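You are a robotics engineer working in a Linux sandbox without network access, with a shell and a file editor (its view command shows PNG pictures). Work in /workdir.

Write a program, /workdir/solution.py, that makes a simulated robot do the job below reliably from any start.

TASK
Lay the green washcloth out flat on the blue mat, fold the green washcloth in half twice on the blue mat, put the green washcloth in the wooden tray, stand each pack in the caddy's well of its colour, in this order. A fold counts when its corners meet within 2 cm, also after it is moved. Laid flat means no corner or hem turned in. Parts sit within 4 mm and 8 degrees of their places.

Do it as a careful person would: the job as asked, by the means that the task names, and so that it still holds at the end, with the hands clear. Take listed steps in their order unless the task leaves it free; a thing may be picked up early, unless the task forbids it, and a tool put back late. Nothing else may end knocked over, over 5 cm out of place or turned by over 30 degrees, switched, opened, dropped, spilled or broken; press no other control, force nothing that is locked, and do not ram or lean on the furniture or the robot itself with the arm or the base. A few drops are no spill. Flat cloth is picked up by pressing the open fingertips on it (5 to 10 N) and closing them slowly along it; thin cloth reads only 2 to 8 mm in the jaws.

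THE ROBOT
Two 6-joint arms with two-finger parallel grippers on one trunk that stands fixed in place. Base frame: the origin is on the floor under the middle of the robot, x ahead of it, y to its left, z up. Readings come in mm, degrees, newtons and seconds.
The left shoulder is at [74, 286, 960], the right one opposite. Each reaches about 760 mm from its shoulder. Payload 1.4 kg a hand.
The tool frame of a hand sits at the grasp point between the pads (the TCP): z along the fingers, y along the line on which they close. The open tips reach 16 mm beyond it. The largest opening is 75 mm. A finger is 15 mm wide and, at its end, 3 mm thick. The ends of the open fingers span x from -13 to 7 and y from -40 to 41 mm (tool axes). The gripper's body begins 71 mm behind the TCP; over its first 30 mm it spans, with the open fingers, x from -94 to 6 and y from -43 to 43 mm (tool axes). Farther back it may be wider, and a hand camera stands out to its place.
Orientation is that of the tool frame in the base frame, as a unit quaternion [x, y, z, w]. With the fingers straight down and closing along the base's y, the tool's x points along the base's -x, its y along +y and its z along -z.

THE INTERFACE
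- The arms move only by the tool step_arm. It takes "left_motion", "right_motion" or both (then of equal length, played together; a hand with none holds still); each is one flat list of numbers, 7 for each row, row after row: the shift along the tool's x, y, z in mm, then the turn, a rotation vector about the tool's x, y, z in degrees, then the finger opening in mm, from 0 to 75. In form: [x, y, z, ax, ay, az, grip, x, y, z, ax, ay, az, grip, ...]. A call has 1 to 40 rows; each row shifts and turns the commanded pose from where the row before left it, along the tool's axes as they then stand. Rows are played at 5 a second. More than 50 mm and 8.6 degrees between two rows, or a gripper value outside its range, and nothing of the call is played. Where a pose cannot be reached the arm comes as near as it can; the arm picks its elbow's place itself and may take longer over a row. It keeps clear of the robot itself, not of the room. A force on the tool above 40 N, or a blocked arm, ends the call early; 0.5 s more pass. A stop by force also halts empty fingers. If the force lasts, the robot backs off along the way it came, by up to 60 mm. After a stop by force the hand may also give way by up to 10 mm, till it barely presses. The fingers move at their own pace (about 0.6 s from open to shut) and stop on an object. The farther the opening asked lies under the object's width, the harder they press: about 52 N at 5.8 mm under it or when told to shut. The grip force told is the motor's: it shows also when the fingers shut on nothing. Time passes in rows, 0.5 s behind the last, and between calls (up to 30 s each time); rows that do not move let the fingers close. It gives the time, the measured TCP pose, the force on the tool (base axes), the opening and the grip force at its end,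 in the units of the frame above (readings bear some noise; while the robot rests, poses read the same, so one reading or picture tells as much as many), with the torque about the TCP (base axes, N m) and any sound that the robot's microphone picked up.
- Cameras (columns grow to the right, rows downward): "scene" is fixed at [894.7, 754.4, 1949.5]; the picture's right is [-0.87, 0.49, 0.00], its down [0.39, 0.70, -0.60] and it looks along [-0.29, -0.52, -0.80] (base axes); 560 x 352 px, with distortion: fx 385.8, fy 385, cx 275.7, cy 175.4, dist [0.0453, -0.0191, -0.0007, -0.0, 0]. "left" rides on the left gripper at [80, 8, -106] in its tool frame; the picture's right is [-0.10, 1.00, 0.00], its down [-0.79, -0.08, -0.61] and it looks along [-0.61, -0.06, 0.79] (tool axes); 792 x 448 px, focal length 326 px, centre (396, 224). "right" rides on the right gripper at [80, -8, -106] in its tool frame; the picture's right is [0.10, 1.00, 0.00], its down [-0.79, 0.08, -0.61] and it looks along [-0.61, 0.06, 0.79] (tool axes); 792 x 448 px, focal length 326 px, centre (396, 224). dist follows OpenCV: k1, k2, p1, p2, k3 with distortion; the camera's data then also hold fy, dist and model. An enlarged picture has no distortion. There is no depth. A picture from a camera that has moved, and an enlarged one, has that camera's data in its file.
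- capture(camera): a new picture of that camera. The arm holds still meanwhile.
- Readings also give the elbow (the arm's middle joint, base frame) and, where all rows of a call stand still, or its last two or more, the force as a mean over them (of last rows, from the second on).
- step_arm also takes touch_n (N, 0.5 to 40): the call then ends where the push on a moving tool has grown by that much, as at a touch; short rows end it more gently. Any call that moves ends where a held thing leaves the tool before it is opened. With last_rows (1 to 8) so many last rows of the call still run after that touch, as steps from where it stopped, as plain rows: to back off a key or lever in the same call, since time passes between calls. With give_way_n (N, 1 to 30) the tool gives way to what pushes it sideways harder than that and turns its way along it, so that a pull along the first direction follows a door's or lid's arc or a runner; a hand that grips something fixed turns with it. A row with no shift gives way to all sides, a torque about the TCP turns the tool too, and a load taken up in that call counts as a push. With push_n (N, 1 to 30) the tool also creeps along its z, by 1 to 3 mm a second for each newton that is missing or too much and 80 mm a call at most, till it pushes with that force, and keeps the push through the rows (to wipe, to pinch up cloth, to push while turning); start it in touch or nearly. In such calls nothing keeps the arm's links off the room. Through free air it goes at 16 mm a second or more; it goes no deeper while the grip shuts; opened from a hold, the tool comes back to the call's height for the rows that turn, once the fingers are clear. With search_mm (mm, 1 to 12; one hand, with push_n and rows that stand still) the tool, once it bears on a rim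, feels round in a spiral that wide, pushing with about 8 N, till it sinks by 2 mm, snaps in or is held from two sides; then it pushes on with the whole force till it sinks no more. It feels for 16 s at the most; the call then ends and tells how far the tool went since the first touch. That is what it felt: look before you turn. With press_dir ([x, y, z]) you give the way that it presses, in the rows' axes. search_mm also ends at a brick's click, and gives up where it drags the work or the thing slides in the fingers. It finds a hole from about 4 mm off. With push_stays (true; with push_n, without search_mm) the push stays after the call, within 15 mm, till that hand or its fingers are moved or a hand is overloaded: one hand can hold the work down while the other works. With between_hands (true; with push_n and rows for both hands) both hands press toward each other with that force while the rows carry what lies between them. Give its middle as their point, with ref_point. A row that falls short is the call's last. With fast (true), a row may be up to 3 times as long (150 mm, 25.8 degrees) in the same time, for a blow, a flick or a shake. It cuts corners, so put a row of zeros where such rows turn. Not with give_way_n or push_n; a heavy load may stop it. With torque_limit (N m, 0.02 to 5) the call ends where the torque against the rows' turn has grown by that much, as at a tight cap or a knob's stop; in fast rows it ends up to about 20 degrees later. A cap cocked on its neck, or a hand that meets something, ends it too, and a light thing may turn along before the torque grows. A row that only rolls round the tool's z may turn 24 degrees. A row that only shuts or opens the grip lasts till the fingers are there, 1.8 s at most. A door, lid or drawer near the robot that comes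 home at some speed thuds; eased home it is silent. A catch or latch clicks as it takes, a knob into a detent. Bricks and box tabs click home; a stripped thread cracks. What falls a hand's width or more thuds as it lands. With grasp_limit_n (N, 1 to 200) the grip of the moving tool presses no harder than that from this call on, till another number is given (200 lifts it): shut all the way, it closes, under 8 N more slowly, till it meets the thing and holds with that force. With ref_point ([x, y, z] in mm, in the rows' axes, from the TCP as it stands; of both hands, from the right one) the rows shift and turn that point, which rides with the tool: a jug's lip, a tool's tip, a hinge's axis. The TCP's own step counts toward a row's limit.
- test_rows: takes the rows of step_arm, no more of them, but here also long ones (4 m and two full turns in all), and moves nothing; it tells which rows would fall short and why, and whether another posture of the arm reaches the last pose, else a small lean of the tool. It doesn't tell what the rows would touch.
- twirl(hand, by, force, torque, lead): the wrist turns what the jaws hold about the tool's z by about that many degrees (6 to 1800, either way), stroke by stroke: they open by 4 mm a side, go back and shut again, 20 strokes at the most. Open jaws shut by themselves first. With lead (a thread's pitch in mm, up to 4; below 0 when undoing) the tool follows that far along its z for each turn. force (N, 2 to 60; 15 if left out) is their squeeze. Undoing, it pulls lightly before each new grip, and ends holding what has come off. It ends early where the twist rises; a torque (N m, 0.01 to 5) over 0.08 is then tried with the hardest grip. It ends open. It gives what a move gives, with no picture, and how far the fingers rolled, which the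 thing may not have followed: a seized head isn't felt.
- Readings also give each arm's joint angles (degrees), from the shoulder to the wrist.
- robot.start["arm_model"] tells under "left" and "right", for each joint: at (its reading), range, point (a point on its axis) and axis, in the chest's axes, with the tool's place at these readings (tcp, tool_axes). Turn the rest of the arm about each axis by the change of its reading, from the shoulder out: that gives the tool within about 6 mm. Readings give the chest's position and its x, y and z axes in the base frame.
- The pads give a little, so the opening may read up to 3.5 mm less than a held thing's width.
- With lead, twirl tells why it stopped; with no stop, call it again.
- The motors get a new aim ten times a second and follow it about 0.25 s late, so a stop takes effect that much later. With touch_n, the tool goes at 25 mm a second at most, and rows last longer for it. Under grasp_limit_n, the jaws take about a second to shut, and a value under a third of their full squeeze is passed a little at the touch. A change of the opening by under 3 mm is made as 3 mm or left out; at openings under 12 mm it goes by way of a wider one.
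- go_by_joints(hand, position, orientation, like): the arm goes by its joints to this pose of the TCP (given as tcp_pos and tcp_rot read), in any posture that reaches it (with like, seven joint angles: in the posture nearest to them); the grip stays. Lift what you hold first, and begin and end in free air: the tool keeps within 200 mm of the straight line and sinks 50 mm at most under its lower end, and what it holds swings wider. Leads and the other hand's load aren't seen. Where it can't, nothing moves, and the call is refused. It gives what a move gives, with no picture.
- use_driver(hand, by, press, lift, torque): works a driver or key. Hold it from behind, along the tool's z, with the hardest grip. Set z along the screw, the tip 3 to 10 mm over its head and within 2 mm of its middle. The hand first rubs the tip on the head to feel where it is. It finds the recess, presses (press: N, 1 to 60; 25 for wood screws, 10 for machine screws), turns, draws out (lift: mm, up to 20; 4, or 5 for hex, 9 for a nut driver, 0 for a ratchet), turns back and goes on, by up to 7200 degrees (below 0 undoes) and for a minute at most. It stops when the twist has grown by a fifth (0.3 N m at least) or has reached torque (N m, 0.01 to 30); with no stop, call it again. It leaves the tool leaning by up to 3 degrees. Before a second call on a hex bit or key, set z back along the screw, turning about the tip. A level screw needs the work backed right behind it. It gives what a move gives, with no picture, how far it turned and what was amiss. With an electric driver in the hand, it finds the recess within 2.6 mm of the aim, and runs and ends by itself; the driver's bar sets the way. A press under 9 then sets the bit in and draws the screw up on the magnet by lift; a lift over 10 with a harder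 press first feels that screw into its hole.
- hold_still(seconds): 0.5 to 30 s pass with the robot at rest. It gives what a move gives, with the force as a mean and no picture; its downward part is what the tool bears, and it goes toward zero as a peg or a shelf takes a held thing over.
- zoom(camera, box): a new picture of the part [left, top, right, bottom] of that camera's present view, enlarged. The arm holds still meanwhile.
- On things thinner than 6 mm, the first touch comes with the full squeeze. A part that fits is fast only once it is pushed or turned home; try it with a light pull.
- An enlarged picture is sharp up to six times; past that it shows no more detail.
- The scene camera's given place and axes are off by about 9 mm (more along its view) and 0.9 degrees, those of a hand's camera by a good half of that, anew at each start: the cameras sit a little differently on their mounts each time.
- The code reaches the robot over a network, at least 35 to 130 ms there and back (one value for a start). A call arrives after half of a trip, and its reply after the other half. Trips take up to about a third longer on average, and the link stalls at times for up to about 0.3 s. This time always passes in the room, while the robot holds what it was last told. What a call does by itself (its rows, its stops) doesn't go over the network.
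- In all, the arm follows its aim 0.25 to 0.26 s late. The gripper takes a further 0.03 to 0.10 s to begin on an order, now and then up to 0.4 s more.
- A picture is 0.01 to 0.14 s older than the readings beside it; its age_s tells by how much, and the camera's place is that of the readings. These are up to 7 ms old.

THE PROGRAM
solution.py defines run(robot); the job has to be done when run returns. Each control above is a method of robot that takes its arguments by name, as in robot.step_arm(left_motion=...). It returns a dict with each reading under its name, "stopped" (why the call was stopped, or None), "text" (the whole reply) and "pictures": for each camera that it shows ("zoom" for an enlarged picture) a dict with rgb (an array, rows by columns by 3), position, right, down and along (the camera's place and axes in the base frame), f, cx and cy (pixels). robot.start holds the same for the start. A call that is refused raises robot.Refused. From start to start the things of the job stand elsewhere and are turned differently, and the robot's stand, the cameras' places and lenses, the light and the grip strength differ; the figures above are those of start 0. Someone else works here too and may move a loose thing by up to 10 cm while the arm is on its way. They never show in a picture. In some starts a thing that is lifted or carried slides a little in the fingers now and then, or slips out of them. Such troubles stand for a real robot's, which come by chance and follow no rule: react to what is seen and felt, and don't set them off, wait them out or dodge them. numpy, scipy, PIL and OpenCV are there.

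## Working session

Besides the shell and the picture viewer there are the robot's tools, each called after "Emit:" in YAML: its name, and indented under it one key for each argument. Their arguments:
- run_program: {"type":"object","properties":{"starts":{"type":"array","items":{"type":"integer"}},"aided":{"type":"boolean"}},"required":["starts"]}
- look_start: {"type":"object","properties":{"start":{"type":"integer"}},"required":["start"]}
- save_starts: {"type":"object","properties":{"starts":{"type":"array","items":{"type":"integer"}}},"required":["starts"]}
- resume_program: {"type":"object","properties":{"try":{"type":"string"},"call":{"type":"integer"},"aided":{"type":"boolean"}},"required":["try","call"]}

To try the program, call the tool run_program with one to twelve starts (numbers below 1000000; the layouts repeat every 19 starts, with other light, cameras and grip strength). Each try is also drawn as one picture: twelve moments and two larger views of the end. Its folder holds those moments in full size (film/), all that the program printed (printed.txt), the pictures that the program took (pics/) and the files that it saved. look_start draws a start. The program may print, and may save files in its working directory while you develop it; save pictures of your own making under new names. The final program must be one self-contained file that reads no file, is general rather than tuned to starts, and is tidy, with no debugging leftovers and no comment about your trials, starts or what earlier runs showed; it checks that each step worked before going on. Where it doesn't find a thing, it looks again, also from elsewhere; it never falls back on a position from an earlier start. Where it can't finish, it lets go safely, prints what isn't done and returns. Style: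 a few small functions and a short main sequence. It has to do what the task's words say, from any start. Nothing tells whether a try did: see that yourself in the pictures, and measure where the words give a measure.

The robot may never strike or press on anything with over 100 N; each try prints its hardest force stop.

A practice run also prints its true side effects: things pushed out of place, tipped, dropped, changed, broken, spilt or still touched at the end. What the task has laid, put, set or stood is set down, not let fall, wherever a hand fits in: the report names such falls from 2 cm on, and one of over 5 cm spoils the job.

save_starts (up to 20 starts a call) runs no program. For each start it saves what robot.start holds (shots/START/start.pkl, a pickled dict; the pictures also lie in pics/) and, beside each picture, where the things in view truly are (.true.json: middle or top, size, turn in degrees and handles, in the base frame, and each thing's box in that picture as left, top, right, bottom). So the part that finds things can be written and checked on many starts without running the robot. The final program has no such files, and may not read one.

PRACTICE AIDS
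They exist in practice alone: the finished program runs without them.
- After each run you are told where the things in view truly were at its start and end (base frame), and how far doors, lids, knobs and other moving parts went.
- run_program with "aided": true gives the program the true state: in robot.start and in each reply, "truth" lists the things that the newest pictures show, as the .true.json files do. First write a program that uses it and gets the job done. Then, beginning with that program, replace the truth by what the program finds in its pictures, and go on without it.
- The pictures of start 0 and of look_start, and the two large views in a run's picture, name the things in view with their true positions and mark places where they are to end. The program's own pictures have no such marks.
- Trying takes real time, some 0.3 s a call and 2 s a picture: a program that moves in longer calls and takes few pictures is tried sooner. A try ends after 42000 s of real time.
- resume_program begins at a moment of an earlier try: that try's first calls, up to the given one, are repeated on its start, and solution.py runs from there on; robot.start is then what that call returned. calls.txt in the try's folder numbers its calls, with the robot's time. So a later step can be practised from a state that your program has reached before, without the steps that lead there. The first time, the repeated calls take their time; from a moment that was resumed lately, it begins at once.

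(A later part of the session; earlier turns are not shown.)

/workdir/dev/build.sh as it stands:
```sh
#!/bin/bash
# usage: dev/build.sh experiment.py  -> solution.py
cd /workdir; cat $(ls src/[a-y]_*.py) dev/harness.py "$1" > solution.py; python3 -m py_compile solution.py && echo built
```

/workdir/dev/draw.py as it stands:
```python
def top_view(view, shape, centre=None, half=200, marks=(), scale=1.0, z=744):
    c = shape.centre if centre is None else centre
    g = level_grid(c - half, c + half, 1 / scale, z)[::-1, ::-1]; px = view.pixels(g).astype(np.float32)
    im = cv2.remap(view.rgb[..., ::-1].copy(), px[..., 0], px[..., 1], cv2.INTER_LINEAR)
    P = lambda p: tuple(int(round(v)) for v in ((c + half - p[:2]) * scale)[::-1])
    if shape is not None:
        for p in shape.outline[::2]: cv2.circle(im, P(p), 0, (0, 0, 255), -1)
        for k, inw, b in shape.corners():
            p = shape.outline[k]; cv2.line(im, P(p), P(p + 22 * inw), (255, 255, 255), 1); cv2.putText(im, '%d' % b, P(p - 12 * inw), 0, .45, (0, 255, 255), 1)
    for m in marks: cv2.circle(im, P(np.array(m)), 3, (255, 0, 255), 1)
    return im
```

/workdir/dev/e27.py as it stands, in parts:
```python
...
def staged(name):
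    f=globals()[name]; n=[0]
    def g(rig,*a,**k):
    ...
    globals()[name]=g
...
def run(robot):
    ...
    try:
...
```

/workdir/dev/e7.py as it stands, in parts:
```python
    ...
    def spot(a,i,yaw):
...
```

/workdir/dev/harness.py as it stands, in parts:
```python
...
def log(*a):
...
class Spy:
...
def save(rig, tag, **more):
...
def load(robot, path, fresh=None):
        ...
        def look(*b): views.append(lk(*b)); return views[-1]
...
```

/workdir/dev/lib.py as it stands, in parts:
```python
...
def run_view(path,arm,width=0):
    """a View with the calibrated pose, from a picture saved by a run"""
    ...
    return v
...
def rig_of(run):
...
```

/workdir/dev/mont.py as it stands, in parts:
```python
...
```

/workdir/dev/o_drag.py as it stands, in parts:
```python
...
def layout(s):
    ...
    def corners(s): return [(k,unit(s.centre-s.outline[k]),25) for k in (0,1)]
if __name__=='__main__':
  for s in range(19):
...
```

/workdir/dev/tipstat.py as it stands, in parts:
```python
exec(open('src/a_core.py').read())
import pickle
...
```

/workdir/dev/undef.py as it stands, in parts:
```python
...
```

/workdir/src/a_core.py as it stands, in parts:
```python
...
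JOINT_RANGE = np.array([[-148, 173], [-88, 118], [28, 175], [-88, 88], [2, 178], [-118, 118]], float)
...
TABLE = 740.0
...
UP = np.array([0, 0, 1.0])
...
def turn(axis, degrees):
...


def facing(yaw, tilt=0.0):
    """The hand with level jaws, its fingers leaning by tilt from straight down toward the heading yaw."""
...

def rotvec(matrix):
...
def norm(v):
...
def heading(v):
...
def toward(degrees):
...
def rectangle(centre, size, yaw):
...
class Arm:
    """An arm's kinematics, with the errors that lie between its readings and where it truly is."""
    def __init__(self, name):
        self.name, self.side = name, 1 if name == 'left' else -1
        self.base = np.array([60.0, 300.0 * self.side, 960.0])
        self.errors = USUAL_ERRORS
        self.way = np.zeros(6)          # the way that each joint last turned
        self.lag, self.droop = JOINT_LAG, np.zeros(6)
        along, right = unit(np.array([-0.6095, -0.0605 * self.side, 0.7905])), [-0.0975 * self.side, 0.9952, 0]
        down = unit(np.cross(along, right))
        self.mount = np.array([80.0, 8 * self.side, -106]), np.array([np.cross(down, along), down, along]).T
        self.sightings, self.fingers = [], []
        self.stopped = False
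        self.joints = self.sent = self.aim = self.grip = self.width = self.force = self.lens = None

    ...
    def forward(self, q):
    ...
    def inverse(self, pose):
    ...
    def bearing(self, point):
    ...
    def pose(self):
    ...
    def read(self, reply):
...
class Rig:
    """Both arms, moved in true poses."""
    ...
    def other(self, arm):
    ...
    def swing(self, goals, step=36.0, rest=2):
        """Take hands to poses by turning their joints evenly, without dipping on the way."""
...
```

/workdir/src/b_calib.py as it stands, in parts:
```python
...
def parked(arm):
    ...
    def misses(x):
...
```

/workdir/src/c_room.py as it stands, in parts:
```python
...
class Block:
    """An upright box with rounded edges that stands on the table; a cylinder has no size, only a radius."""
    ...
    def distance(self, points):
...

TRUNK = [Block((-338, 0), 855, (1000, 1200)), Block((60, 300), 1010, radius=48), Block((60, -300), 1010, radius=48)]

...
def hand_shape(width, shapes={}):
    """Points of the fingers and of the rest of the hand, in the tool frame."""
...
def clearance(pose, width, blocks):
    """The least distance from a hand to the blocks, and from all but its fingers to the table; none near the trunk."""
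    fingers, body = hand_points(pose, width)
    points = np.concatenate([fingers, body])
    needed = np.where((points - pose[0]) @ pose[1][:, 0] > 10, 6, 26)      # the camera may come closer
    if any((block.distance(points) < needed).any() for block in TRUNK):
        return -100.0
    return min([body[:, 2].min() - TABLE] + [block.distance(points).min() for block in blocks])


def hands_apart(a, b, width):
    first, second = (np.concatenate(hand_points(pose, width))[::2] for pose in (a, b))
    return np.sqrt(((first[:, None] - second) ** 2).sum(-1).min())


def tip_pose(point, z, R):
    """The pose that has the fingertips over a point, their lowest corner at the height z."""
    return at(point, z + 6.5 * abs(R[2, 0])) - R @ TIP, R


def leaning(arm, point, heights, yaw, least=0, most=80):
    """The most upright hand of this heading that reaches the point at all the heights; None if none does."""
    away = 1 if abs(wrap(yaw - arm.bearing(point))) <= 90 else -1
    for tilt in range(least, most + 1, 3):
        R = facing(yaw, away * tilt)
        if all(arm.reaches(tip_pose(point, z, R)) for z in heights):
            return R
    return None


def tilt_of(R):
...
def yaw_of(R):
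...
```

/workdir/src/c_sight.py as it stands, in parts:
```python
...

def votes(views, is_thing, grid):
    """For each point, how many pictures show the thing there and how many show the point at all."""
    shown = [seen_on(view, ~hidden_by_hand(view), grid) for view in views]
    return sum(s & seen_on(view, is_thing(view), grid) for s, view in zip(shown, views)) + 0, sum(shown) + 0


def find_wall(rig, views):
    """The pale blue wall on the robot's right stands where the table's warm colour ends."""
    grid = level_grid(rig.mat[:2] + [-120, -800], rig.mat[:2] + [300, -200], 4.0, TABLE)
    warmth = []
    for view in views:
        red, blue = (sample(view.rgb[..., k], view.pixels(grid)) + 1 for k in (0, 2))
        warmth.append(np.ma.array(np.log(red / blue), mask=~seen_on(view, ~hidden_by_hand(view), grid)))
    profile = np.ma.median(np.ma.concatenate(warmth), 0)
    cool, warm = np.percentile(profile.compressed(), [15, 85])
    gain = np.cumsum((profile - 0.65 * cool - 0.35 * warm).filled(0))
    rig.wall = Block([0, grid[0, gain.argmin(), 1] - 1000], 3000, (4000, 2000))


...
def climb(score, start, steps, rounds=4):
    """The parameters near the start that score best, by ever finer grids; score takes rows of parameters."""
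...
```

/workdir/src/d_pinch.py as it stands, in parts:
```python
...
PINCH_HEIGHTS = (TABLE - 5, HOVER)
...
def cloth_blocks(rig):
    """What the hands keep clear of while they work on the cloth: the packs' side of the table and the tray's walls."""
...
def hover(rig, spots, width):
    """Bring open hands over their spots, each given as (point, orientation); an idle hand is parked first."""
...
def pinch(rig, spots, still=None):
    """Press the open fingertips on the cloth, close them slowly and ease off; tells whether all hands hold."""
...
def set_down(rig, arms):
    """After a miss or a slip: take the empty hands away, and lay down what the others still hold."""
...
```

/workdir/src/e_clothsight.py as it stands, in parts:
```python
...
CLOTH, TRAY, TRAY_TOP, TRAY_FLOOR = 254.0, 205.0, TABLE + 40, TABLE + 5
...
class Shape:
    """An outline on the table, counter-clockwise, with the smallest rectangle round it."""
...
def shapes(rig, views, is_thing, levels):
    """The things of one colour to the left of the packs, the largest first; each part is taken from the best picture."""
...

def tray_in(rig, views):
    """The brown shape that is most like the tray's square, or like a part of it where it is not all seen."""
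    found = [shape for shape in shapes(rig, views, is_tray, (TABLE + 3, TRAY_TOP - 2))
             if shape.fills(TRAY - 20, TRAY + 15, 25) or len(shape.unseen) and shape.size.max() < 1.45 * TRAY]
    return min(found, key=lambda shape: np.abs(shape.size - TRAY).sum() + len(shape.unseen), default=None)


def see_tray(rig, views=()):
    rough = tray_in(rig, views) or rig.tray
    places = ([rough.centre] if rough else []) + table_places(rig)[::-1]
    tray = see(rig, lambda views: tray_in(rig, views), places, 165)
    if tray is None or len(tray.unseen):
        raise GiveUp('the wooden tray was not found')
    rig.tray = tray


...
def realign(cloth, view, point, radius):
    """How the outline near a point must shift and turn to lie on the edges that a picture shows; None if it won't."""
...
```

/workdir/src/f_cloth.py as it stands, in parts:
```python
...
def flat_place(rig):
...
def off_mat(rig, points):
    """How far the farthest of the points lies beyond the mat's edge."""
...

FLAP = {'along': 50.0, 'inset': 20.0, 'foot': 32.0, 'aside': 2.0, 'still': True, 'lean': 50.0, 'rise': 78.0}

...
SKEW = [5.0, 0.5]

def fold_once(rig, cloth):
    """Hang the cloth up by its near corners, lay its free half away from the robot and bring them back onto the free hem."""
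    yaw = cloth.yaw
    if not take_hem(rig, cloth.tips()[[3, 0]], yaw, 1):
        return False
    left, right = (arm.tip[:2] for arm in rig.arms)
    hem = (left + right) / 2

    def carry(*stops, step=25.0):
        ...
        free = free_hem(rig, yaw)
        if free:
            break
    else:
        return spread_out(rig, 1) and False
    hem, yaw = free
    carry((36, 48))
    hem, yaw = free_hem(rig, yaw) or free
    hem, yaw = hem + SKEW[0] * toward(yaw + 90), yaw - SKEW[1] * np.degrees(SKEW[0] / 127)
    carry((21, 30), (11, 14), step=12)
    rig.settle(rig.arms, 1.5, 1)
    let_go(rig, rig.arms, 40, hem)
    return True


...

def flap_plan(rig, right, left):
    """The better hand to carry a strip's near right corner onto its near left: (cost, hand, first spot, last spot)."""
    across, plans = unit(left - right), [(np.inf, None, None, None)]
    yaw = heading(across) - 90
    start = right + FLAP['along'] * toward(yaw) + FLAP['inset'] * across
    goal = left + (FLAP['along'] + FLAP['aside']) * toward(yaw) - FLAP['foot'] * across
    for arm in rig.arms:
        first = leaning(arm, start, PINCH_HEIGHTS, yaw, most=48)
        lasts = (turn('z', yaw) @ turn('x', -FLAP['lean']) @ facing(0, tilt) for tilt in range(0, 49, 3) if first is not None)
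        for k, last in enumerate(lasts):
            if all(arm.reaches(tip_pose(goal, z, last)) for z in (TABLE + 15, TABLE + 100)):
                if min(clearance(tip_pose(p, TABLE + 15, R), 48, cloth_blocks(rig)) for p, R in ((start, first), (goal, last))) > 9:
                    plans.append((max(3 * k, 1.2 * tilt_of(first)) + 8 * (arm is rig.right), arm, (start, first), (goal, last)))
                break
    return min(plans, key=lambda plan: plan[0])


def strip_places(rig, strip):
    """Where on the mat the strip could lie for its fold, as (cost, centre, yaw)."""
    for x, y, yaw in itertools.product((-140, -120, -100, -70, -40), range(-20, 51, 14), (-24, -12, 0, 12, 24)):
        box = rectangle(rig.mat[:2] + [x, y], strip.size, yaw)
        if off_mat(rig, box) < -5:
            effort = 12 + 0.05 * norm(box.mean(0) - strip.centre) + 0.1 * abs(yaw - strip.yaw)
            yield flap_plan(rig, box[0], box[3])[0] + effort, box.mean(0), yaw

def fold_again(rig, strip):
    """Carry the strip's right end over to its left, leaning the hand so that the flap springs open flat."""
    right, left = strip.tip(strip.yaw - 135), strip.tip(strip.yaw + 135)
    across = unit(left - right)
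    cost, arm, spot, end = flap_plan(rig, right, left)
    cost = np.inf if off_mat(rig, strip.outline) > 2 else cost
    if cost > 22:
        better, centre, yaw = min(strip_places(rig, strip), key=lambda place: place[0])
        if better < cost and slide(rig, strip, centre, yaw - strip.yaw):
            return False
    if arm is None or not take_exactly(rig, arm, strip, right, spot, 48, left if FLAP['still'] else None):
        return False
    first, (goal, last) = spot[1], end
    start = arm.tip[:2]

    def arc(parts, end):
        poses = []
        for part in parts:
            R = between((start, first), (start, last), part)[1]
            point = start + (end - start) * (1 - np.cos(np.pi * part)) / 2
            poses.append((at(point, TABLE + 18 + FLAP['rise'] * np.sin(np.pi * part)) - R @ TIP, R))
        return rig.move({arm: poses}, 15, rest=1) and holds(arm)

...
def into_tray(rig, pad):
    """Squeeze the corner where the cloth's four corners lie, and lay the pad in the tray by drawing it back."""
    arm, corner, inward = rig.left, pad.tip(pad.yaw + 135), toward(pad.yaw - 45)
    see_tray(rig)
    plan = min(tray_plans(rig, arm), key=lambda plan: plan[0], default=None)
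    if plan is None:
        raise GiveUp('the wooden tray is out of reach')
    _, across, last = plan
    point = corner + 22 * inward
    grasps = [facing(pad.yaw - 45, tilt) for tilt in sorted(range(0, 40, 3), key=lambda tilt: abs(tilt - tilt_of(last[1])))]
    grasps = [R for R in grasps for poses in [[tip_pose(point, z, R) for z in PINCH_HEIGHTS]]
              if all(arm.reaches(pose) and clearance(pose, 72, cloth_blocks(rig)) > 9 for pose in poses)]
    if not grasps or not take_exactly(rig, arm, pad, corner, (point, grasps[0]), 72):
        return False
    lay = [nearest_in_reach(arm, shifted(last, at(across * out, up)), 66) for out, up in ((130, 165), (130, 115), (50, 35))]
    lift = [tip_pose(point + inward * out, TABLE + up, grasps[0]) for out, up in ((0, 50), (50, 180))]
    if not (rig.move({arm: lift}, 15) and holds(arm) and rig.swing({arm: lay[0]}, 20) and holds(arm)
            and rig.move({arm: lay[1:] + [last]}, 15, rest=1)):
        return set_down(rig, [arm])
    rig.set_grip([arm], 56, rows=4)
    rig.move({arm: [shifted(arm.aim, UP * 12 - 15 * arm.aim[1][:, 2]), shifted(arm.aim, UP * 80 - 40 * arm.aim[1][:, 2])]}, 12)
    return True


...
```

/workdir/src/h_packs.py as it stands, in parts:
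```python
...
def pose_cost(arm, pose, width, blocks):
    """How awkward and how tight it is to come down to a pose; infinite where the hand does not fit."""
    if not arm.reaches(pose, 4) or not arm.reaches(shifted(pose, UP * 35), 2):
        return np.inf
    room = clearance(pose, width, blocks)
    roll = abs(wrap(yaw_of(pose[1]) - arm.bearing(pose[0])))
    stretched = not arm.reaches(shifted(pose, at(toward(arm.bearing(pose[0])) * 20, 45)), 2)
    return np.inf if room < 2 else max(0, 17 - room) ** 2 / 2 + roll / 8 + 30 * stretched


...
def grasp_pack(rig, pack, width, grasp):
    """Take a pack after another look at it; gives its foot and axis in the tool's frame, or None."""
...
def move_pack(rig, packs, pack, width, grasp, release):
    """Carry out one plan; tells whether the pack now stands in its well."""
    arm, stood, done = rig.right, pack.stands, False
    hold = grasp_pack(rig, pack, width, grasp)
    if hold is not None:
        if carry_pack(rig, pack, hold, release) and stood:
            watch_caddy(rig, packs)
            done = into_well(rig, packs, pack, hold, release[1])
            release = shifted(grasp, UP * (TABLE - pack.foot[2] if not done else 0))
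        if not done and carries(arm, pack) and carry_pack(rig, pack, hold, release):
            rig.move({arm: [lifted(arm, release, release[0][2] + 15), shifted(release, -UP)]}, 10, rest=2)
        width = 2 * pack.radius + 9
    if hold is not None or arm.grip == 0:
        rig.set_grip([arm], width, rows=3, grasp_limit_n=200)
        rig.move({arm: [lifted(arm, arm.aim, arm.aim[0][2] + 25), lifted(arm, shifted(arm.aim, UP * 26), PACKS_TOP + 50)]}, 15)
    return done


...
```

View /tmp/m.png

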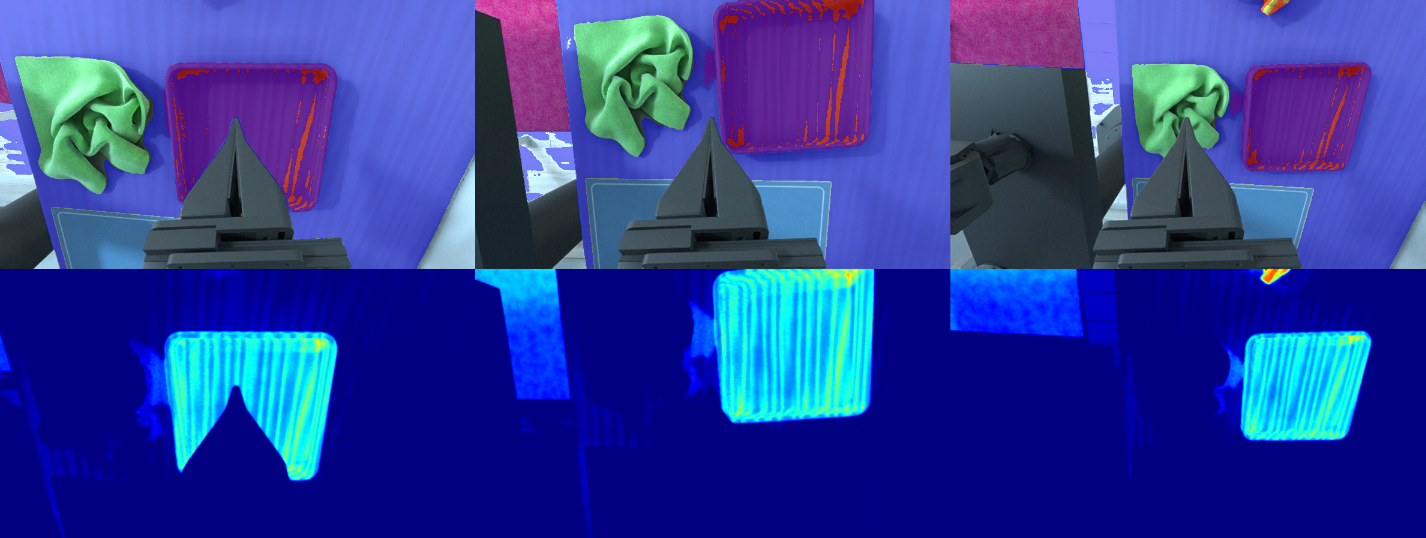

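```bash
cd /workdir && python3 - <<'E'
s=open('src/e_clothsight.py').read()
a=s.index('def tray_in'); b=s.index('def see_tray')
s=s[:a]+'''def fit_tray(shape):
    """How much of the tray's square an outline follows at best, and that square."""
    def score(fits):
        out = np.array([np.abs((shape.outline - fit[:2]) @ turn('z', fit[2])[:2, :2]).max(1) for fit in fits]) - TRAY / 2
        return np.sum(1 / (1 + (out / 5) ** 2), 1) / (2 * TRAY)

    fit, share = max((climb(score, [*shape.centre, shape.yaw + off], [12, 12, 4], 5) for off in (-20, 0, 20)),
                     key=lambda fit: fit[1])
    return share, Shape(rectangle(fit[:2], (TRAY, TRAY), fit[2])[[0, 1, 2, 3, 0]], shape.levels, shape.unseen[:0])


def tray_in(rig, views):
    """The tray's square, or else a brown shape that is not all seen and may be a part of it."""
    found = [shape for shape in shapes(rig, views, is_tray, (TABLE + 3, TRAY_TOP - 2)) if shape.size.max() < 1.7 * TRAY]
    share, square = max(map(fit_tray, found), key=lambda fit: fit[0], default=(0, None))
    return square if share > 0.66 else next((shape for shape in found if len(shape.unseen)), None)


'''+s[b:]
open('src/e_clothsight.py','w').write(s)
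E
cat > /tmp/a.py <<'E'
exec(open('/workdir/dev/lib.py').read())
for r in sorted(glob.glob('runs/04[02]_start*'))+sorted(glob.glob('runs/038_start*')):
    try: rig=rig_of(r)
    except Exception: 
        rig=Rig.__new__(Rig); rig.left,rig.right=rig.arms=Arm('left'),Arm('right'); rig.mat=np.array([428,0,0.]); rig.tray=None
    out=[]
    for f in sorted(glob.glob(r+'/pics/0[45]?_left.png'))[:5]:
        v=run_view(f,rig.left,75); v0=run_view(f,rig.left,0)
        F=[fit_tray(s) for s in shapes(rig,[v0],is_tray,(TABLE+3,TRAY_TOP-2)) if s.size.max()<1.7*TRAY]
        if F: sh,sq=max(F,key=lambda x:x[0]); out.append('%.2f(%d,%d,%d)'%(sh,*(sq.centre-(rig.tray.centre if rig.tray else 0)),sq.yaw-(rig.tray.yaw if rig.tray else 0)))
    print(r,*out)
E
python3 /tmp/a.py; sed -n '/CHECKPOINT fold_again1/,/^fold_again/p' runs/042_start11/log.txt | cut -c1-160
```

```text
runs/040_start0 0.90(4,0,0) 0.43(-80,27,-10) 0.44(-79,25,-9) 0.40(-5,-3,-4)
runs/040_start11 0.92(0,-1,0) 0.81(1,0,0) 0.67(2,-2,0) 0.68(2,-2,0)
runs/040_start3 0.79(0,0,0) 0.76(0,0,0) 0.71(0,8,0) 0.43(1,8,0)
runs/040_start9 0.79(0,-1,0) 0.53(-1,0,0) 0.53(-1,-1,0)
runs/042_start11 0.91(1,-1,0) 0.81(1,0,0) 0.67(2,-2,0) 0.67(2,-2,0)
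runs/042_start13 0.26(544,346,7) 0.61(548,350,2) 0.43(547,349,2) 0.55(537,349,3)
runs/042_start2 0.74(0,0,0) 0.65(0,0,0) 0.87(-2,1,0) 0.73(-3,1,0)
runs/042_start3 0.77(1,1,0) 0.74(1,0,0) 0.71(0,7,0) 0.42(0,6,-1)
runs/038_start0 0.82(2,1,0) 0.81(2,1,0) 0.18(-61,16,0) 0.18(-61,17,0)
runs/038_start3 0.79(1,0,0) 0.73(0,0,0) 0.70(-1,6,0) 0.43(-3,4,-1)
runs/038_start6 0.82(1,1,0) 0.88(0,-4,0) 0.59(0,-4,0)
runs/038_start9 0.72(2,-1,0) 0.47(-9,-27,0) 0.48(-8,-27,0)
CHECKPOINT fold_again1 126
fold_again (S([397.6, -63.4] [134.2, 265.9] yaw -1.1 a 0.52 u 0)) -> False
```

```bash
cd /workdir && grep -n "^  #" runs/042_start11/log.txt | sed -n '/#33[6-9] \|#34[0-9] \|#35[0-6] /p' | cut -d: -f2- | cut -c1-230; python3 -c "
from PIL import Image; im=Image.open('runs/042_start11/film.png'); print(im.size); w,h=im.size; im.crop((0,int(h*0.55),w,h)).save('/tmp/m.png')"
```

```text
  #336 t=628.4 rt=1.7 step_arm 5 {'grasp_limit_n': 200} r:[411.3, -477.6, 808.9] F[-1.2, 1.0, 1.9] w46.8
  #337 t=630.7 rt=1.5 step_arm 8  r:[410.7, -477.7, 908.0] F[-0.3, 0.6, -1.2] w46.8
  #338 t=633.2 rt=1.3 step_arm 8  r:[293.6, -331.4, 907.9] F[-1.2, -0.3, -1.1] w43.9
  #339 t=633.2 rt=0.5 capture  {'camera': 'right'}
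  #340 t=634.4 rt=0.6 step_arm 2  r:[237.1, -342.0, 894.7] F[0.9, 0.2, 0.4] w43.9
  #341 t=635.9 rt=0.8 step_arm 13  r:[235.0, -341.7, 861.0] F[0.9, -0.4, 0.7] w43.9 right hand out of reach, approached as far as the arm can: row 4 (row 4: the arm would meet the robot's body; short by 6.0 mm and 0.0 degrees)
  #342 t=637.4 rt=0.9 step_arm 4  r:[234.3, -342.5, 906.0] F[0.2, 0.9, -0.5] w43.9
  #343 t=642.0 rt=2.5 step_arm 20  l:[300.9, 383.0, 1000.8] F[0.0, -0.2, 1.3] w0.0
  #344 t=642.9 rt=0.5 go_by_joints  {'hand': 'right', 'position': [237.57704740394215, -344.30478307767737, 912.283639997529], 'orientation': [0.11221714339606123, 0.9918555964446396, -0.005055245112175947, 0.06003526485601463]}
  #345 t=646.0 rt=1.6 step_arm 12  r:[210.9, -337.7, 1010.9] F[-0.4, 0.1, 0.3] w0.0
  #346 t=646.0 rt=0.5 capture  {'camera': 'right'}
  #347 t=647.7 rt=0.9 step_arm 5  r:[234.1, -311.9, 998.3] F[1.0, 0.1, 1.3] w0.0
  #348 t=647.7 rt=0.5 capture  {'camera': 'right'}
  #349 t=650.2 rt=1.2 step_arm 8  r:[423.4, -323.5, 999.3] F[0.2, 0.0, 0.3] w0.0
  #350 t=650.2 rt=0.5 capture  {'camera': 'right'}
  #351 t=655.4 rt=2.6 step_arm 22  r:[333.2, -484.9, 1007.9] F[-0.6, -0.1, -0.6] w0.0
  #352 t=655.4 rt=0.6 capture  {'camera': 'right'}
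  #353 t=669.9 rt=6.7 step_arm 10  r:[295.8, -330.3, 911.1] F[0.8, -0.5, 0.1] w43.7
  #354 t=669.9 rt=0.5 capture  {'camera': 'right'}
  #355 t=671.1 rt=0.6 step_arm 2  r:[238.4, -341.2, 895.7] F[0.9, 0.0, 0.6] w43.7
  #356 t=672.7 rt=1.0 step_arm 13  r:[234.6, -342.1, 859.2] F[0.0, 0.7, 0.3] w43.7 right hand out of reach, approached as far as the arm can: row 5 (row 5: the arm would meet the robot's body; short by 10.0 mm and 0.0 degrees)
(1280, 1000)
```

View /tmp/m.png

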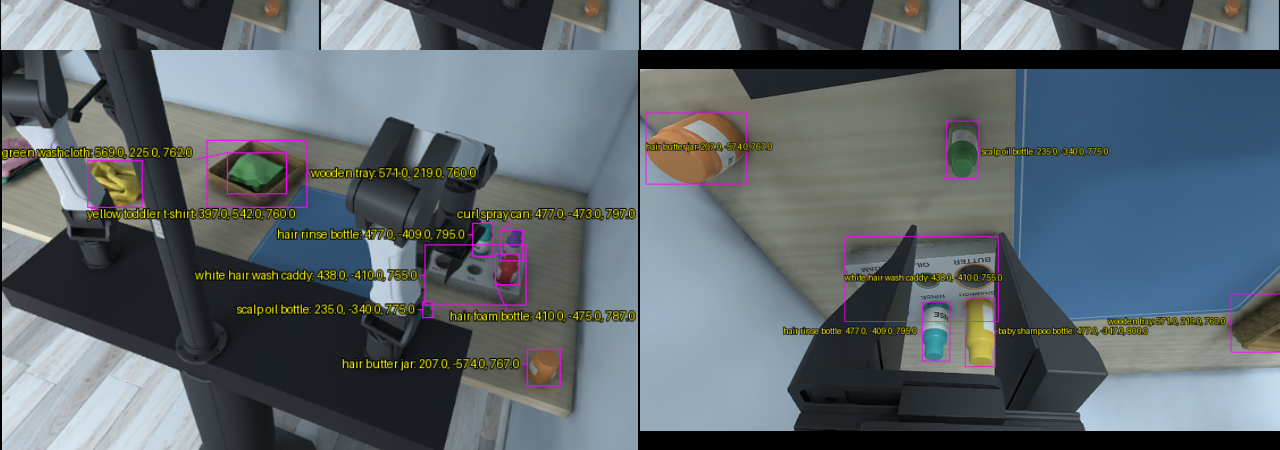

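```bash
cd /workdir && cat > dev/e28.py <<'E'
def run(robot):
    import re
    rig=Rig(robot); arm=rig.right; rng=np.random.default_rng(int(arm.joints[0]*10)%97); out=[]
    arm.grip=50.0; rig.swing({arm:(np.array([330,-330,1000.]),facing(0,0)),rig.left:parked(rig.left)}); t0=time.time(); n=0
    while time.time()-t0<420:
        p=np.array([rng.uniform(175,310),rng.uniform(-620,-60),980.]); R=facing(arm.bearing(p)+rng.uniform(-105,105),rng.choice([0,0,7,14,21,28]))
        low=p-UP*220
        if not all(np.all((q>JOINT_RANGE[:,0]+2)&(q<JOINT_RANGE[:,1]-2)) for q in (arm.inverse((p,R)),arm.inverse((low,R)))): continue
        if clearance((low,R),75,[])>0 and clearance((low-[25,0,0],R),75,[])>0: continue
        p0,R0=arm.forward(arm.sent); w=float(rng.choice([45,65]))
        rows=[[*(R0.T@(p-p0)),*rotvec(R0.T@R),w]]+[[*(R.T@(-UP*10)),0,0,0,w]]*22
        t=robot.test_rows(right_motion=[float(x) for r in rows for x in r])['text']; n+=1
        if n<8: log(p,yaw_of(R),tilt_of(R),t)
        out.append((p,R,w,t))
    pickle.dump(out,open('map.pkl','wb')); print(n)
E
dev/build.sh dev/e28.py
```

```text
built
```

Emit:
run_program:
  starts: [11]
  aided: true

```text
start 11: the program ran to its end; ended at 392 s after 2731 calls; force stops 0; side effects: none; picture: runs/043_start11/film.png
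truly, at the start (base frame, mm): green washcloth middle [273.0, 245.0, 755.0], its own corners [[352.0, 245.0, 765.0], [342.0, 172.0, 744.0], [268.0, 121.0, 743.0], [169.0, 332.0, 744.0]], 46% lying open; blue mat top [378.0, -100.0, 741.0], turned -90.0 degrees; towel basket top [571.0, 219.0, 745.0], turned -102.0 degrees; baby shampoo bottle middle [293.0, -402.0, 795.0], turned 88.0 degrees; hair rinse bottle middle [292.0, -465.0, 790.0], turned -168.0 degrees; curl spray can middle [318.0, -345.0, 792.0], turned -112.0 degrees; hair butter jar middle [207.0, -574.0, 767.0], turned 100.0 degrees; scalp oil bottle middle [235.0, -340.0, 775.0], turned 159.0 degrees; hair foam bottle middle [235.0, -467.0, 782.0], turned 87.0 degrees; white hair wash caddy middle [438.0, -410.0, 755.0], turned -90.0 degrees; wooden tray middle [571.0, 219.0, 760.0], turned -102.0 degrees
truly, at the end (base frame, mm): green washcloth middle [273.0, 245.0, 755.0], its own corners [[352.0, 245.0, 765.0], [342.0, 172.0, 744.0], [268.0, 121.0, 743.0], [169.0, 332.0, 744.0]], 46% lying open; blue mat top [378.0, -100.0, 741.0], turned -90.0 degrees; towel basket top [571.0, 219.0, 745.0], turned -102.0 degrees; baby shampoo bottle middle [293.0, -402.0, 795.0], turned 88.0 degrees; hair rinse bottle middle [292.0, -465.0, 790.0], turned -168.0 degrees; curl spray can middle [318.0, -345.0, 792.0], turned -112.0 degrees; hair butter jar middle [207.0, -574.0, 767.0], turned 100.0 degrees; scalp oil bottle middle [235.0, -340.0, 775.0], turned 159.0 degrees; hair foam bottle middle [235.0, -467.0, 782.0], turned 87.0 degrees; white hair wash caddy middle [438.0, -410.0, 755.0], turned -90.0 degrees; yellow toddler t-shirt middle [397.0, 542.0, 760.0], its own corners (two of the hem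, then the upper outer ends) [[352.0, 563.0, 741.0], [384.0, 559.0, 742.0], [335.0, 572.0, 743.0], [427.0, 488.0, 741.0]], the middle of its top edge [404.0, 611.0, 742.0], 28% lying open; wooden tray middle [571.0, 219.0, 760.0], turned -102.0 degrees
2730
```

```bash
cd /workdir && cat > /tmp/a.py <<'E'
exec(open('/workdir/dev/lib.py').read())
import re,collections
D=pickle.load(open('runs/043_start11/map.pkl','rb'))
c=collections.Counter(re.sub(r'[\d.]+','N',t)[:150] for *_,t in D)
for k,v in c.most_common(7): print(v,k)
print([t for *_,t in D if 'body' in t][3][:700])
E
python3 /tmp/a.py
```

```text
1712 every row is in reach
141 right hand would fall short: row N, N, N, N, N (row N: the arm would meet the robot's body; short by N mm and N degrees; no clear posture reaches the 
135 right hand would fall short: row N, N, N, N, N, N, N, N, N, N, N, N (row N: the arm would meet the robot's body; short by N mm and N degrees; no clear
108 right hand would fall short: row N (row N: the arm would meet the robot's body; short by N mm and N degrees; no clear posture reaches the last pose fr
102 right hand would fall short: row N, N (row N: the arm would meet the robot's body; short by N mm and N degrees; no clear posture reaches the last pose
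96 right hand would fall short: row N, N, N (row N: the arm would meet the robot's body; short by N mm and N degrees; no clear posture reaches the last p
76 right hand would fall short: row N, N, N, N, N, N, N (row N: the arm would meet the robot's body; short by N mm and N degrees; no clear posture reache
right hand would fall short: row 17, 18, 19, 20, 21, 22, 23 (row 17: the arm would meet the robot's body; short by 4.0 mm and 0.0 degrees; no clear posture reaches the last pose from here; it does with the tool turned by [8.0, 12.0, -5.0] degrees about the base axes)
```

```bash
cd /workdir && cat > dev/o_trunk.py <<'E'
exec(open('/workdir/dev/lib.py').read())
import re,collections
D=pickle.load(open('runs/043_start11/map.pkl','rb')); B=[];F=[];other=collections.Counter()
for p,R,w,t in D:
    m=re.search(r'\(row (\d+): ([^;]*); short by ([\d.]+) mm',t)
    if not m: F.append((p-UP*220,R,w)); continue
    if 'body' not in m[2] or int(m[1])==1: other[(m[1]=='1',m[2])]+=1; continue
    B.append((p-UP*(10*(int(m[1])-1)-float(m[3])),R,w))
print(len(B),len(F),other)
def groups(p,R,w):
    f,b=hand_shape(w); cam=b[:,0]>10; wrist=b[:,2]<-100
    return [[blk.distance(p+g@R.T).min() for blk in (TRUNK[0],TRUNK[2])] for g in (f,b[~cam&~wrist],b[~cam&wrist],b[cam])]
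GB=np.array([groups(*x) for x in B]).reshape(len(B),-1); GF=np.array([groups(*x) for x in F]).reshape(len(F),-1)
need=np.array([26,26,26,26,26,26,6,6])
print('boundary slack pct',np.percentile((GB-need).min(1),[1,10,25,50,75,90,99,100]).round(),'free rejected',((GF-need).min(1)<0).mean())
if __name__=='__main__':
    import matplotlib; matplotlib.use('Agg'); import matplotlib.pyplot as plt
    fig,ax=plt.subplots(1,3,figsize=(16,5.5)); s=(GB-need).min(1)
    cam=np.array([p+R@[80,-8,-106] for p,R,w in B]); P=np.array([p for p,_,_ in B])
    ax[0].scatter(cam[:,1],cam[:,0],c=cam[:,2],s=8,cmap='jet'); ax[0].set_title('camera y,x (z)')
    ax[1].scatter(cam[:,0],cam[:,2],c=s,s=8,cmap='jet',vmin=-30,vmax=30); ax[1].set_title('camera x,z (slack)')
    k=ax[2].scatter(P[:,0],P[:,2],c=s,s=8,cmap='jet',vmin=-30,vmax=30); plt.colorbar(k); ax[2].set_title('tcp x,z')
    plt.tight_layout(); plt.savefig('/tmp/m.png',dpi=80)
E
python3 dev/o_trunk.py
```

```text
1018 1712 Counter()
boundary slack pct [-47. -27. -22. -18. -13.  -8.   8.  14.] free rejected 0.6512850467289719Traceback (most recent call last):
  File "/workdir/dev/o_trunk.py", line 17, in <module>
    import matplotlib; matplotlib.use('Agg'); import matplotlib.pyplot as plt
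    ^^^^^^^^^^^^^^^^^
ModuleNotFoundError: No module named 'matplotlib'
```

```bash
cd /workdir && cat > /tmp/a.py <<'E'
__name__='x'
exec(open('/workdir/dev/o_trunk.py').read())
s=(GB-need).min(1)
for k in np.argsort(-s)[:14]:
    p,R,w=B[k]; print(p.round(),'yaw %.0f tilt %.0f w%d'%(yaw_of(R),tilt_of(R),w),'cam',(p+R@[80,-8,-106]).round(),GB[k].round())
print('which group is nearest', np.bincount(GB.argmin(1)), [np.percentile(GB[GB.argmin(1)==g,g],[5,50,95,100]).round() for g in range(8) if (GB.argmin(1)==g).any()])
print('free least', np.percentile(GF,0.3,axis=0).round())
E
python3 /tmp/a.py
```

```text
1018 1712 Counter()
boundary slack pct [-47. -27. -22. -18. -13.  -8.   8.  14.] free rejected 0.6512850467289719
[ 177. -293.  932.] yaw 10 tilt 0 w65 cam [  99. -316. 1038.] [ 61.  62. 139.  61. 193.  80. 175.  20.]
[ 177. -328.  943.] yaw -25 tilt 7 w45 cam [  90. -296. 1038.] [ 71.  57. 149.  55. 203.  77. 173.  18.]
[ 175. -336.  929.] yaw -8 tilt 0 w45 cam [  95. -334. 1035.] [ 58.  64. 136.  64. 190.  82. 172.  17.]
[ 177. -332.  956.] yaw -7 tilt 14 w65 cam [  74. -327. 1039.] [ 84.  55. 159.  51. 215.  77. 171.  16.]
[ 215. -249.  835.] yaw -5 tilt 0 w65 cam [ 134. -251.  941.] [ 42.  95.  59.  95. 112. 113.  78.  15.]
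[ 270. -345.  909.] yaw -11 tilt 28 w45 cam [ 150. -330.  965.] [109. 138. 124. 118. 168. 107.  93.  15.]
[ 238. -179.  896.] yaw 24 tilt 28 w65 cam [ 131. -234.  952.] [ 67. 134.  95. 115. 149. 101.  80.  15.]
[ 222. -271.  844.] yaw -10 tilt 0 w65 cam [ 142. -266.  950.] [ 47. 100.  67. 100. 122. 115.  87.  15.]
[ 234. -426.  905.] yaw -42 tilt 28 w45 cam [ 139. -352.  961.] [ 64. 136. 102. 117. 157. 107.  89.  15.]
[ 220. -407.  881.] yaw -37 tilt 14 w45 cam [ 133. -352.  964.] [ 42. 126.  85. 116. 142. 113.  96.  14.]
[ 228. -355.  854.] yaw -38 tilt 7 w65 cam [ 150. -305.  949.] [ 36. 106.  63. 100. 122. 111.  84.  14.]
[ 184. -333.  952.] yaw -25 tilt 14 w45 cam [  87. -296. 1035.] [ 80.  60. 155.  57. 211.  78. 167.  12.]
[ 215. -349.  877.] yaw -14 tilt 0 w45 cam [ 135. -336.  983.] [ 40. 108.  91. 107. 147. 112. 120.  12.]
[ 227. -377.  906.] yaw -50 tilt 28 w45 cam [ 144. -289.  962.] [ 56.  93. 103.  73. 158.  73.  90.  11.]
which group is nearest [472   0  45   3   0   0 383 115] [array([-5.,  4., 15., 22.]), array([-11.,  10.,  20.,  23.]), array([ 7.,  9., 15., 15.]), array([-10.,  -7.,  -0.,  15.]), array([-14.,   0.,  15.,  20.])]
free least [-36.  68. -33.  62.  11.  72. -56.  19.]
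```

```bash
cd /workdir && python3 - <<'E'
s=open('src/c_room.py').read()
s=s.replace("Block((60, 300), 1010, radius=48), Block((60, -300), 1010, radius=48)","Block((60, 300), 1026, radius=64), Block((60, -300), 1026, radius=64)").replace("> 10, 6, 26)","> 10, 6, 23)")
a=s.index('def hands_apart'); b=s.index('def tip_pose'); s=s[:a]+s[b:]
open('src/c_room.py','w').write(s)
s=open('src/c_sight.py').read(); a=s.index('def votes'); b=s.index('def find_wall'); open('src/c_sight.py','w').write(s[:a]+s[b:])
s=open('src/a_core.py').read()
s=s.replace("        self.sightings, self.fingers = [], []\n","        self.sightings, self.fingers, self.misses = [], [], []\n"); open('src/a_core.py','w').write(s)
s=open('src/h_packs.py').read()
s=s.replace('''    return np.inf if room < 2 else max(0, 17 - room) ** 2 / 2 + roll / 8 + 30 * stretched
''','''    misses = sum(norm(p - pose[0]) < 25 and norm(rotvec(R.T @ pose[1])) < 20 for p, R in arm.misses)
    return np.inf if room < 2 else max(0, 17 - room) ** 2 / 2 + roll / 8 + 30 * stretched + 30 * misses
''')
s=s.replace('''    hold = grasp_pack(rig, pack, width, grasp)
    if hold is not None:
''','''    hold = grasp_pack(rig, pack, width, grasp)
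    arm.misses.append(grasp if hold is None else release)       # should the pack be left over, it is tried another way
    if hold is not None:
''')
open('src/h_packs.py','w').write(s)
E
cat > dev/o_flap.py <<'E'
__name__='x'
exec(open('/workdir/dev/o_drag.py').read())
for s in (11,18,10,17,0,9,1,12):
    rig,T=layout(s); p=flat_place(rig); c=p+[-22,8]; box=rectangle(c,(134,266),0); here=flap_plan(rig,box[0],box[3]); out=[]
    for x,y,yaw in itertools.product(range(-140,61,20),range(-30,51,10),range(-48,49,12)):
        box=rectangle(rig.mat[:2]+[x,y],(134,266),yaw)
        if off_mat(rig,box)<-3:
            f=flap_plan(rig,box[0],box[3])
            if f[1]: out.append((round(f[0]),f[1].name[0],x,y,yaw))
    out.sort(); print(s,rig.mat[:2],'here',here[0],here[1] and here[1].name,len(out),out[:9])
E
python3 dev/o_flap.py | tr -d "' "
```

```text
11[378.-100.]hereinfNone182[(4,l,-100,40,-12),(4,l,-60,30,-36),(7,l,-20,30,-36),(8,r,20,-30,36),(8,r,20,-20,36),(8,r,40,-30,36),(8,r,40,-30,48),(8,r,40,-20,36),(8,r,40,-20,48)]
18[428.-100.]here43.20000000000001left332[(8,r,-20,-30,36),(8,r,-20,-20,36),(8,r,0,-30,36),(8,r,0,-30,48),(8,r,0,-20,36),(8,r,0,-20,48),(8,r,0,-10,48),(8,r,0,0,48),(8,r,0,10,48)]
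10[478.-100.]here43.20000000000001left371[(8,r,-60,-30,36),(8,r,-60,-30,48),(8,r,-60,-20,36),(8,r,-60,-20,48),(8,r,-60,-10,48),(8,r,-60,0,48),(8,r,-60,10,48),(8,r,-60,20,48),(8,r,-60,30,48)]
17[528.-100.]here50.40000000000003left247[(8,r,-60,-30,36),(11,r,-60,-20,36),(11,r,-60,-10,36),(14,r,-60,0,36),(14,r,-60,10,36),(15,r,-60,20,48),(15,r,-60,30,48),(17,r,-60,20,36),(17,r,-60,30,36)]
0[578.-100.]hereinfNone129[(22,r,-60,20,36),(26,r,-60,30,36),(29,r,-80,0,24),(29,r,-80,10,24),(29,r,-60,0,24),(30,r,-40,30,36),(32,r,-80,20,24),(32,r,-60,10,24),(32,r,-60,20,24)]
9[578.-150.]hereinfNone116[(17,r,-80,-10,24),(20,r,-80,0,24),(20,r,-80,10,24),(20,r,-60,0,24),(22,r,-60,20,36),(22,r,-60,30,36),(23,r,-80,20,24),(23,r,-80,30,24),(23,r,-60,10,24)]
1[428.-50.]here21.60000000000001left293[(0,l,-120,30,0),(0,l,-120,40,0),(0,l,-120,50,0),(0,l,-100,30,-12),(0,l,-100,40,-12),(0,l,-100,40,0),(0,l,-100,50,0),(0,l,-80,30,-24),(0,l,-80,40,-12)]
12[478.-50.]here21.60000000000001left356[(7,l,-120,50,0),(7,l,-100,40,-12),(7,l,-80,30,-24),(8,r,-60,-30,48),(8,r,-60,-20,48),(8,r,-60,-10,48),(8,r,-60,0,48),(8,r,-40,-30,48),(8,r,-40,-20,48)]
```

```bash
cd /workdir && python3 - <<'E'
s=open('src/c_room.py').read()
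s=s.replace('''def leaning(arm, point, heights, yaw, least=0, most=80):
    """The most upright hand of this heading that reaches the point at all the heights; None if none does."""''','''def leaning(arm, point, heights, yaw, least=0, most=80, roll=0):
    """The most upright hand of this heading and roll that reaches the point at all the heights; None if none does."""''')
s=s.replace("        R = facing(yaw, away * tilt)\n","        R = turn('z', yaw) @ turn('x', roll) @ facing(0, away * tilt)\n")
open('src/c_room.py','w').write(s)
s=open('src/f_cloth.py').read()
a=s.index("FLAP = {"); b=s.index("def fold_once")
s=s[:a]+'''TOP_LAYER_SHIFT = 5.0       # leftward; the second fold takes it up
FLAP_GRIP, FLAP_FOOT, FLAP_RISE, FLAP_OPENING = np.array([50.0, 17]), np.array([52.0, -32]), 78.0, 54


def take_exactly(rig, arm, cloth, corner, spot, width, thickness, still=None):
    """Pinch near a corner, which the hand's camera first checks from just above; tells whether all layers are held."""
    hover(rig, {arm: spot}, width)
    fit = realign(cloth, rig.look(arm), corner, 100)
    held = fit is not None and pinch(rig, {arm: (spot[0] + fit[:2], spot[1])}, still) and arm.width > thickness
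    return held or set_down(rig, [arm])


'''+s[b:]
s=s.replace("hem, yaw = hem + SKEW[0] * toward(yaw + 90), yaw - SKEW[1] * np.degrees(SKEW[0] / 127)","hem, yaw = hem + TOP_LAYER_SHIFT * toward(yaw + 90), yaw - np.degrees(TOP_LAYER_SHIFT / CLOTH)")
a=s.index("def flap_plan"); b=s.index("def fold_again")
s=s[:a]+'''def flap_plan(rig, right, left):
    """The better hand to carry a strip's near right corner onto its near left: (cost, hand, first spot, last spot)."""
    yaw, plans = heading(left - right) - 90, [(np.inf, None, None, None)]
    start, goal = (corner + turn('z', yaw)[:2, :2] @ offset for corner, offset in ((right, FLAP_GRIP), (left, FLAP_FOOT)))
    for arm in rig.arms:
        first = leaning(arm, start, PINCH_HEIGHTS, yaw, most=48, roll=7)      # the outer finger reaches down to the mat
        last = leaning(arm, goal, (TABLE + 15, TABLE + 100), yaw, most=48, roll=-50)
        spots = (start, first), (goal, last)
        if all(R is not None and clearance(tip_pose(p, TABLE + 15, R), FLAP_OPENING, cloth_blocks(rig)) > 9 for p, R in spots):
            plans.append((max(72 * abs(first[2, 0]), 93 * abs(last[2, 0])) + 8 * (arm is rig.right), arm, *spots))
    return min(plans, key=lambda plan: plan[0])


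def strip_places(rig, strip):
    """Where on the mat the strip could lie for its fold, as (cost, centre, yaw)."""
    for x, y, yaw in itertools.product(range(-140, 41, 20), range(-20, 41, 12), range(-30, 31, 10)):
        box = rectangle(rig.mat[:2] + [x, y], strip.size, yaw)
        if off_mat(rig, box) < -6:
            effort = 12 + 0.05 * norm(box.mean(0) - strip.centre) + 0.2 * abs(yaw - strip.yaw)
            yield flap_plan(rig, box[0], box[3])[0] + effort, box.mean(0), yaw


'''+s[b:]
s=s.replace("take_exactly(rig, arm, strip, right, spot, 48, left if FLAP['still'] else None)","take_exactly(rig, arm, strip, right, spot, FLAP_OPENING, 5.3, left)").replace("FLAP['rise']","FLAP_RISE")
s=s.replace("(point, grasps[0]), 72):","(point, grasps[0]), 72, 3):")
open('src/f_cloth.py','w').write(s)
E
cat > dev/o_flap.py <<'E'
__name__='x'
exec(open('/workdir/dev/o_drag.py').read())
done=set()
for s in range(19):
    rig,T=layout(s)
    if tuple(rig.mat) in done: continue
    done.add(tuple(rig.mat)); p=flat_place(rig); c=p+[-22,8]; box=rectangle(c,(134,266),0); here=flap_plan(rig,box[0],box[3]); t=time.time()
    st=Shape(box[[0,1,2,3,0]],(747,),[]); out=sorted(strip_places(rig,st),key=lambda p:p[0]); b=rectangle(out[0][1],st.size,out[0][2]); f=flap_plan(rig,b[0],b[3])
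    print(s,rig.mat[:2],'here %.0f'%here[0],here[1] and here[1].name,'n',sum(o[0]<np.inf for o in out),'best %.0f'%out[0][0],(out[0][1]-c).round(),out[0][2],'%.0f'%f[0],f[1].name,'%.1fs'%(time.time()-t))
E
python3 dev/o_flap.py; for r in runs/03[5-8]_start* runs/04[02]_start*; do awk -v r=$r '/CHECKPOINT into_tray/{on=1} on&&/step_arm/{last=$0} on&&/^pinch/{n=split(last,a," "); w=a[n]; R=$4} on&&/^    into_tray/{print r,w,R,$0; on=0; w=""}' $r/log.txt; done
```

```text
0 [ 578. -100.] here inf None n 49 best 49 [23. -9.] 30 29 right 1.4s
1 [428. -50.] here 32 left n 85 best 26 [-7. -9.] -30 7 left 1.2s
2 [528.   0.] here 32 left n 68 best 31 [ 3. 10.] -20 15 left 1.3s
3 [528.  50.] here inf None n 92 best 15 [-37.  37.] 0 0 left 1.3s
4 [428.   0.] here 22 left n 85 best 15 [-47.  22.] 0 0 left 1.1s
9 [ 578. -150.] here inf None n 43 best 41 [  3. -33.] 20 23 right 1.4s
10 [ 478. -100.] here 53 left n 122 best 38 [ 23. -45.] 30 17 right 1.2s
11 [ 378. -100.] here inf None n 36 best 38 [  3. -45.] 30 17 right 1.1s
12 [478. -50.] here 32 left n 126 best 34 [23. -9.] -30 15 left 1.2s
16 [478.   0.] here 22 left n 85 best 18 [-37.  22.] 0 4 left 1.2s
17 [ 528. -100.] here inf None n 94 best 38 [ 23. -45.] 30 17 right 1.3s
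18 [ 428. -100.] here 53 left n 94 best 38 [ 13. -45.] 30 17 right 1.2s
runs/037_start1 w10.3 R(-47,12))}     into_tray D(10,-1|759) C(-6,3|752) B(1,-6|774) A(-5,4|763)
runs/038_start6 w9.1 R(-39,18))}     into_tray D(10,2|757) C(-1,7|748) B(-2,-8|771) A(-8,-1|762)
runs/040_start0 w8.5 R(-15,39))}     into_tray D(5,-6|765) C(5,3|756) B(-8,-2|782) A(-2,6|773)
runs/040_start9 w8.6 R(-22,39))}     into_tray D(7,-6|765) C(1,6|750) B(-3,-1|781) A(-5,1|771)
runs/042_start11 w12.4 R(-46,0))}     into_tray D(3,3|767) C(-1,6|748) B(6,-10|777) A(-7,0|773)
runs/042_start2 w8.2 R(-47,21))}     into_tray D(1,4|765) C(1,3|748) B(-3,-8|779) A(2,2|771)
```

```bash
cd /workdir && sed -i 's/    if cost > 22:/    if cost > 34:/; s/FLAP_OPENING, cloth_blocks(rig)) > 9 for/FLAP_OPENING, cloth_blocks(rig)) > 4 for/' src/f_cloth.py && dev/build.sh dev/e27.py && python3 dev/undef.py
```

```text
built
undefined: set()
unused: []
```

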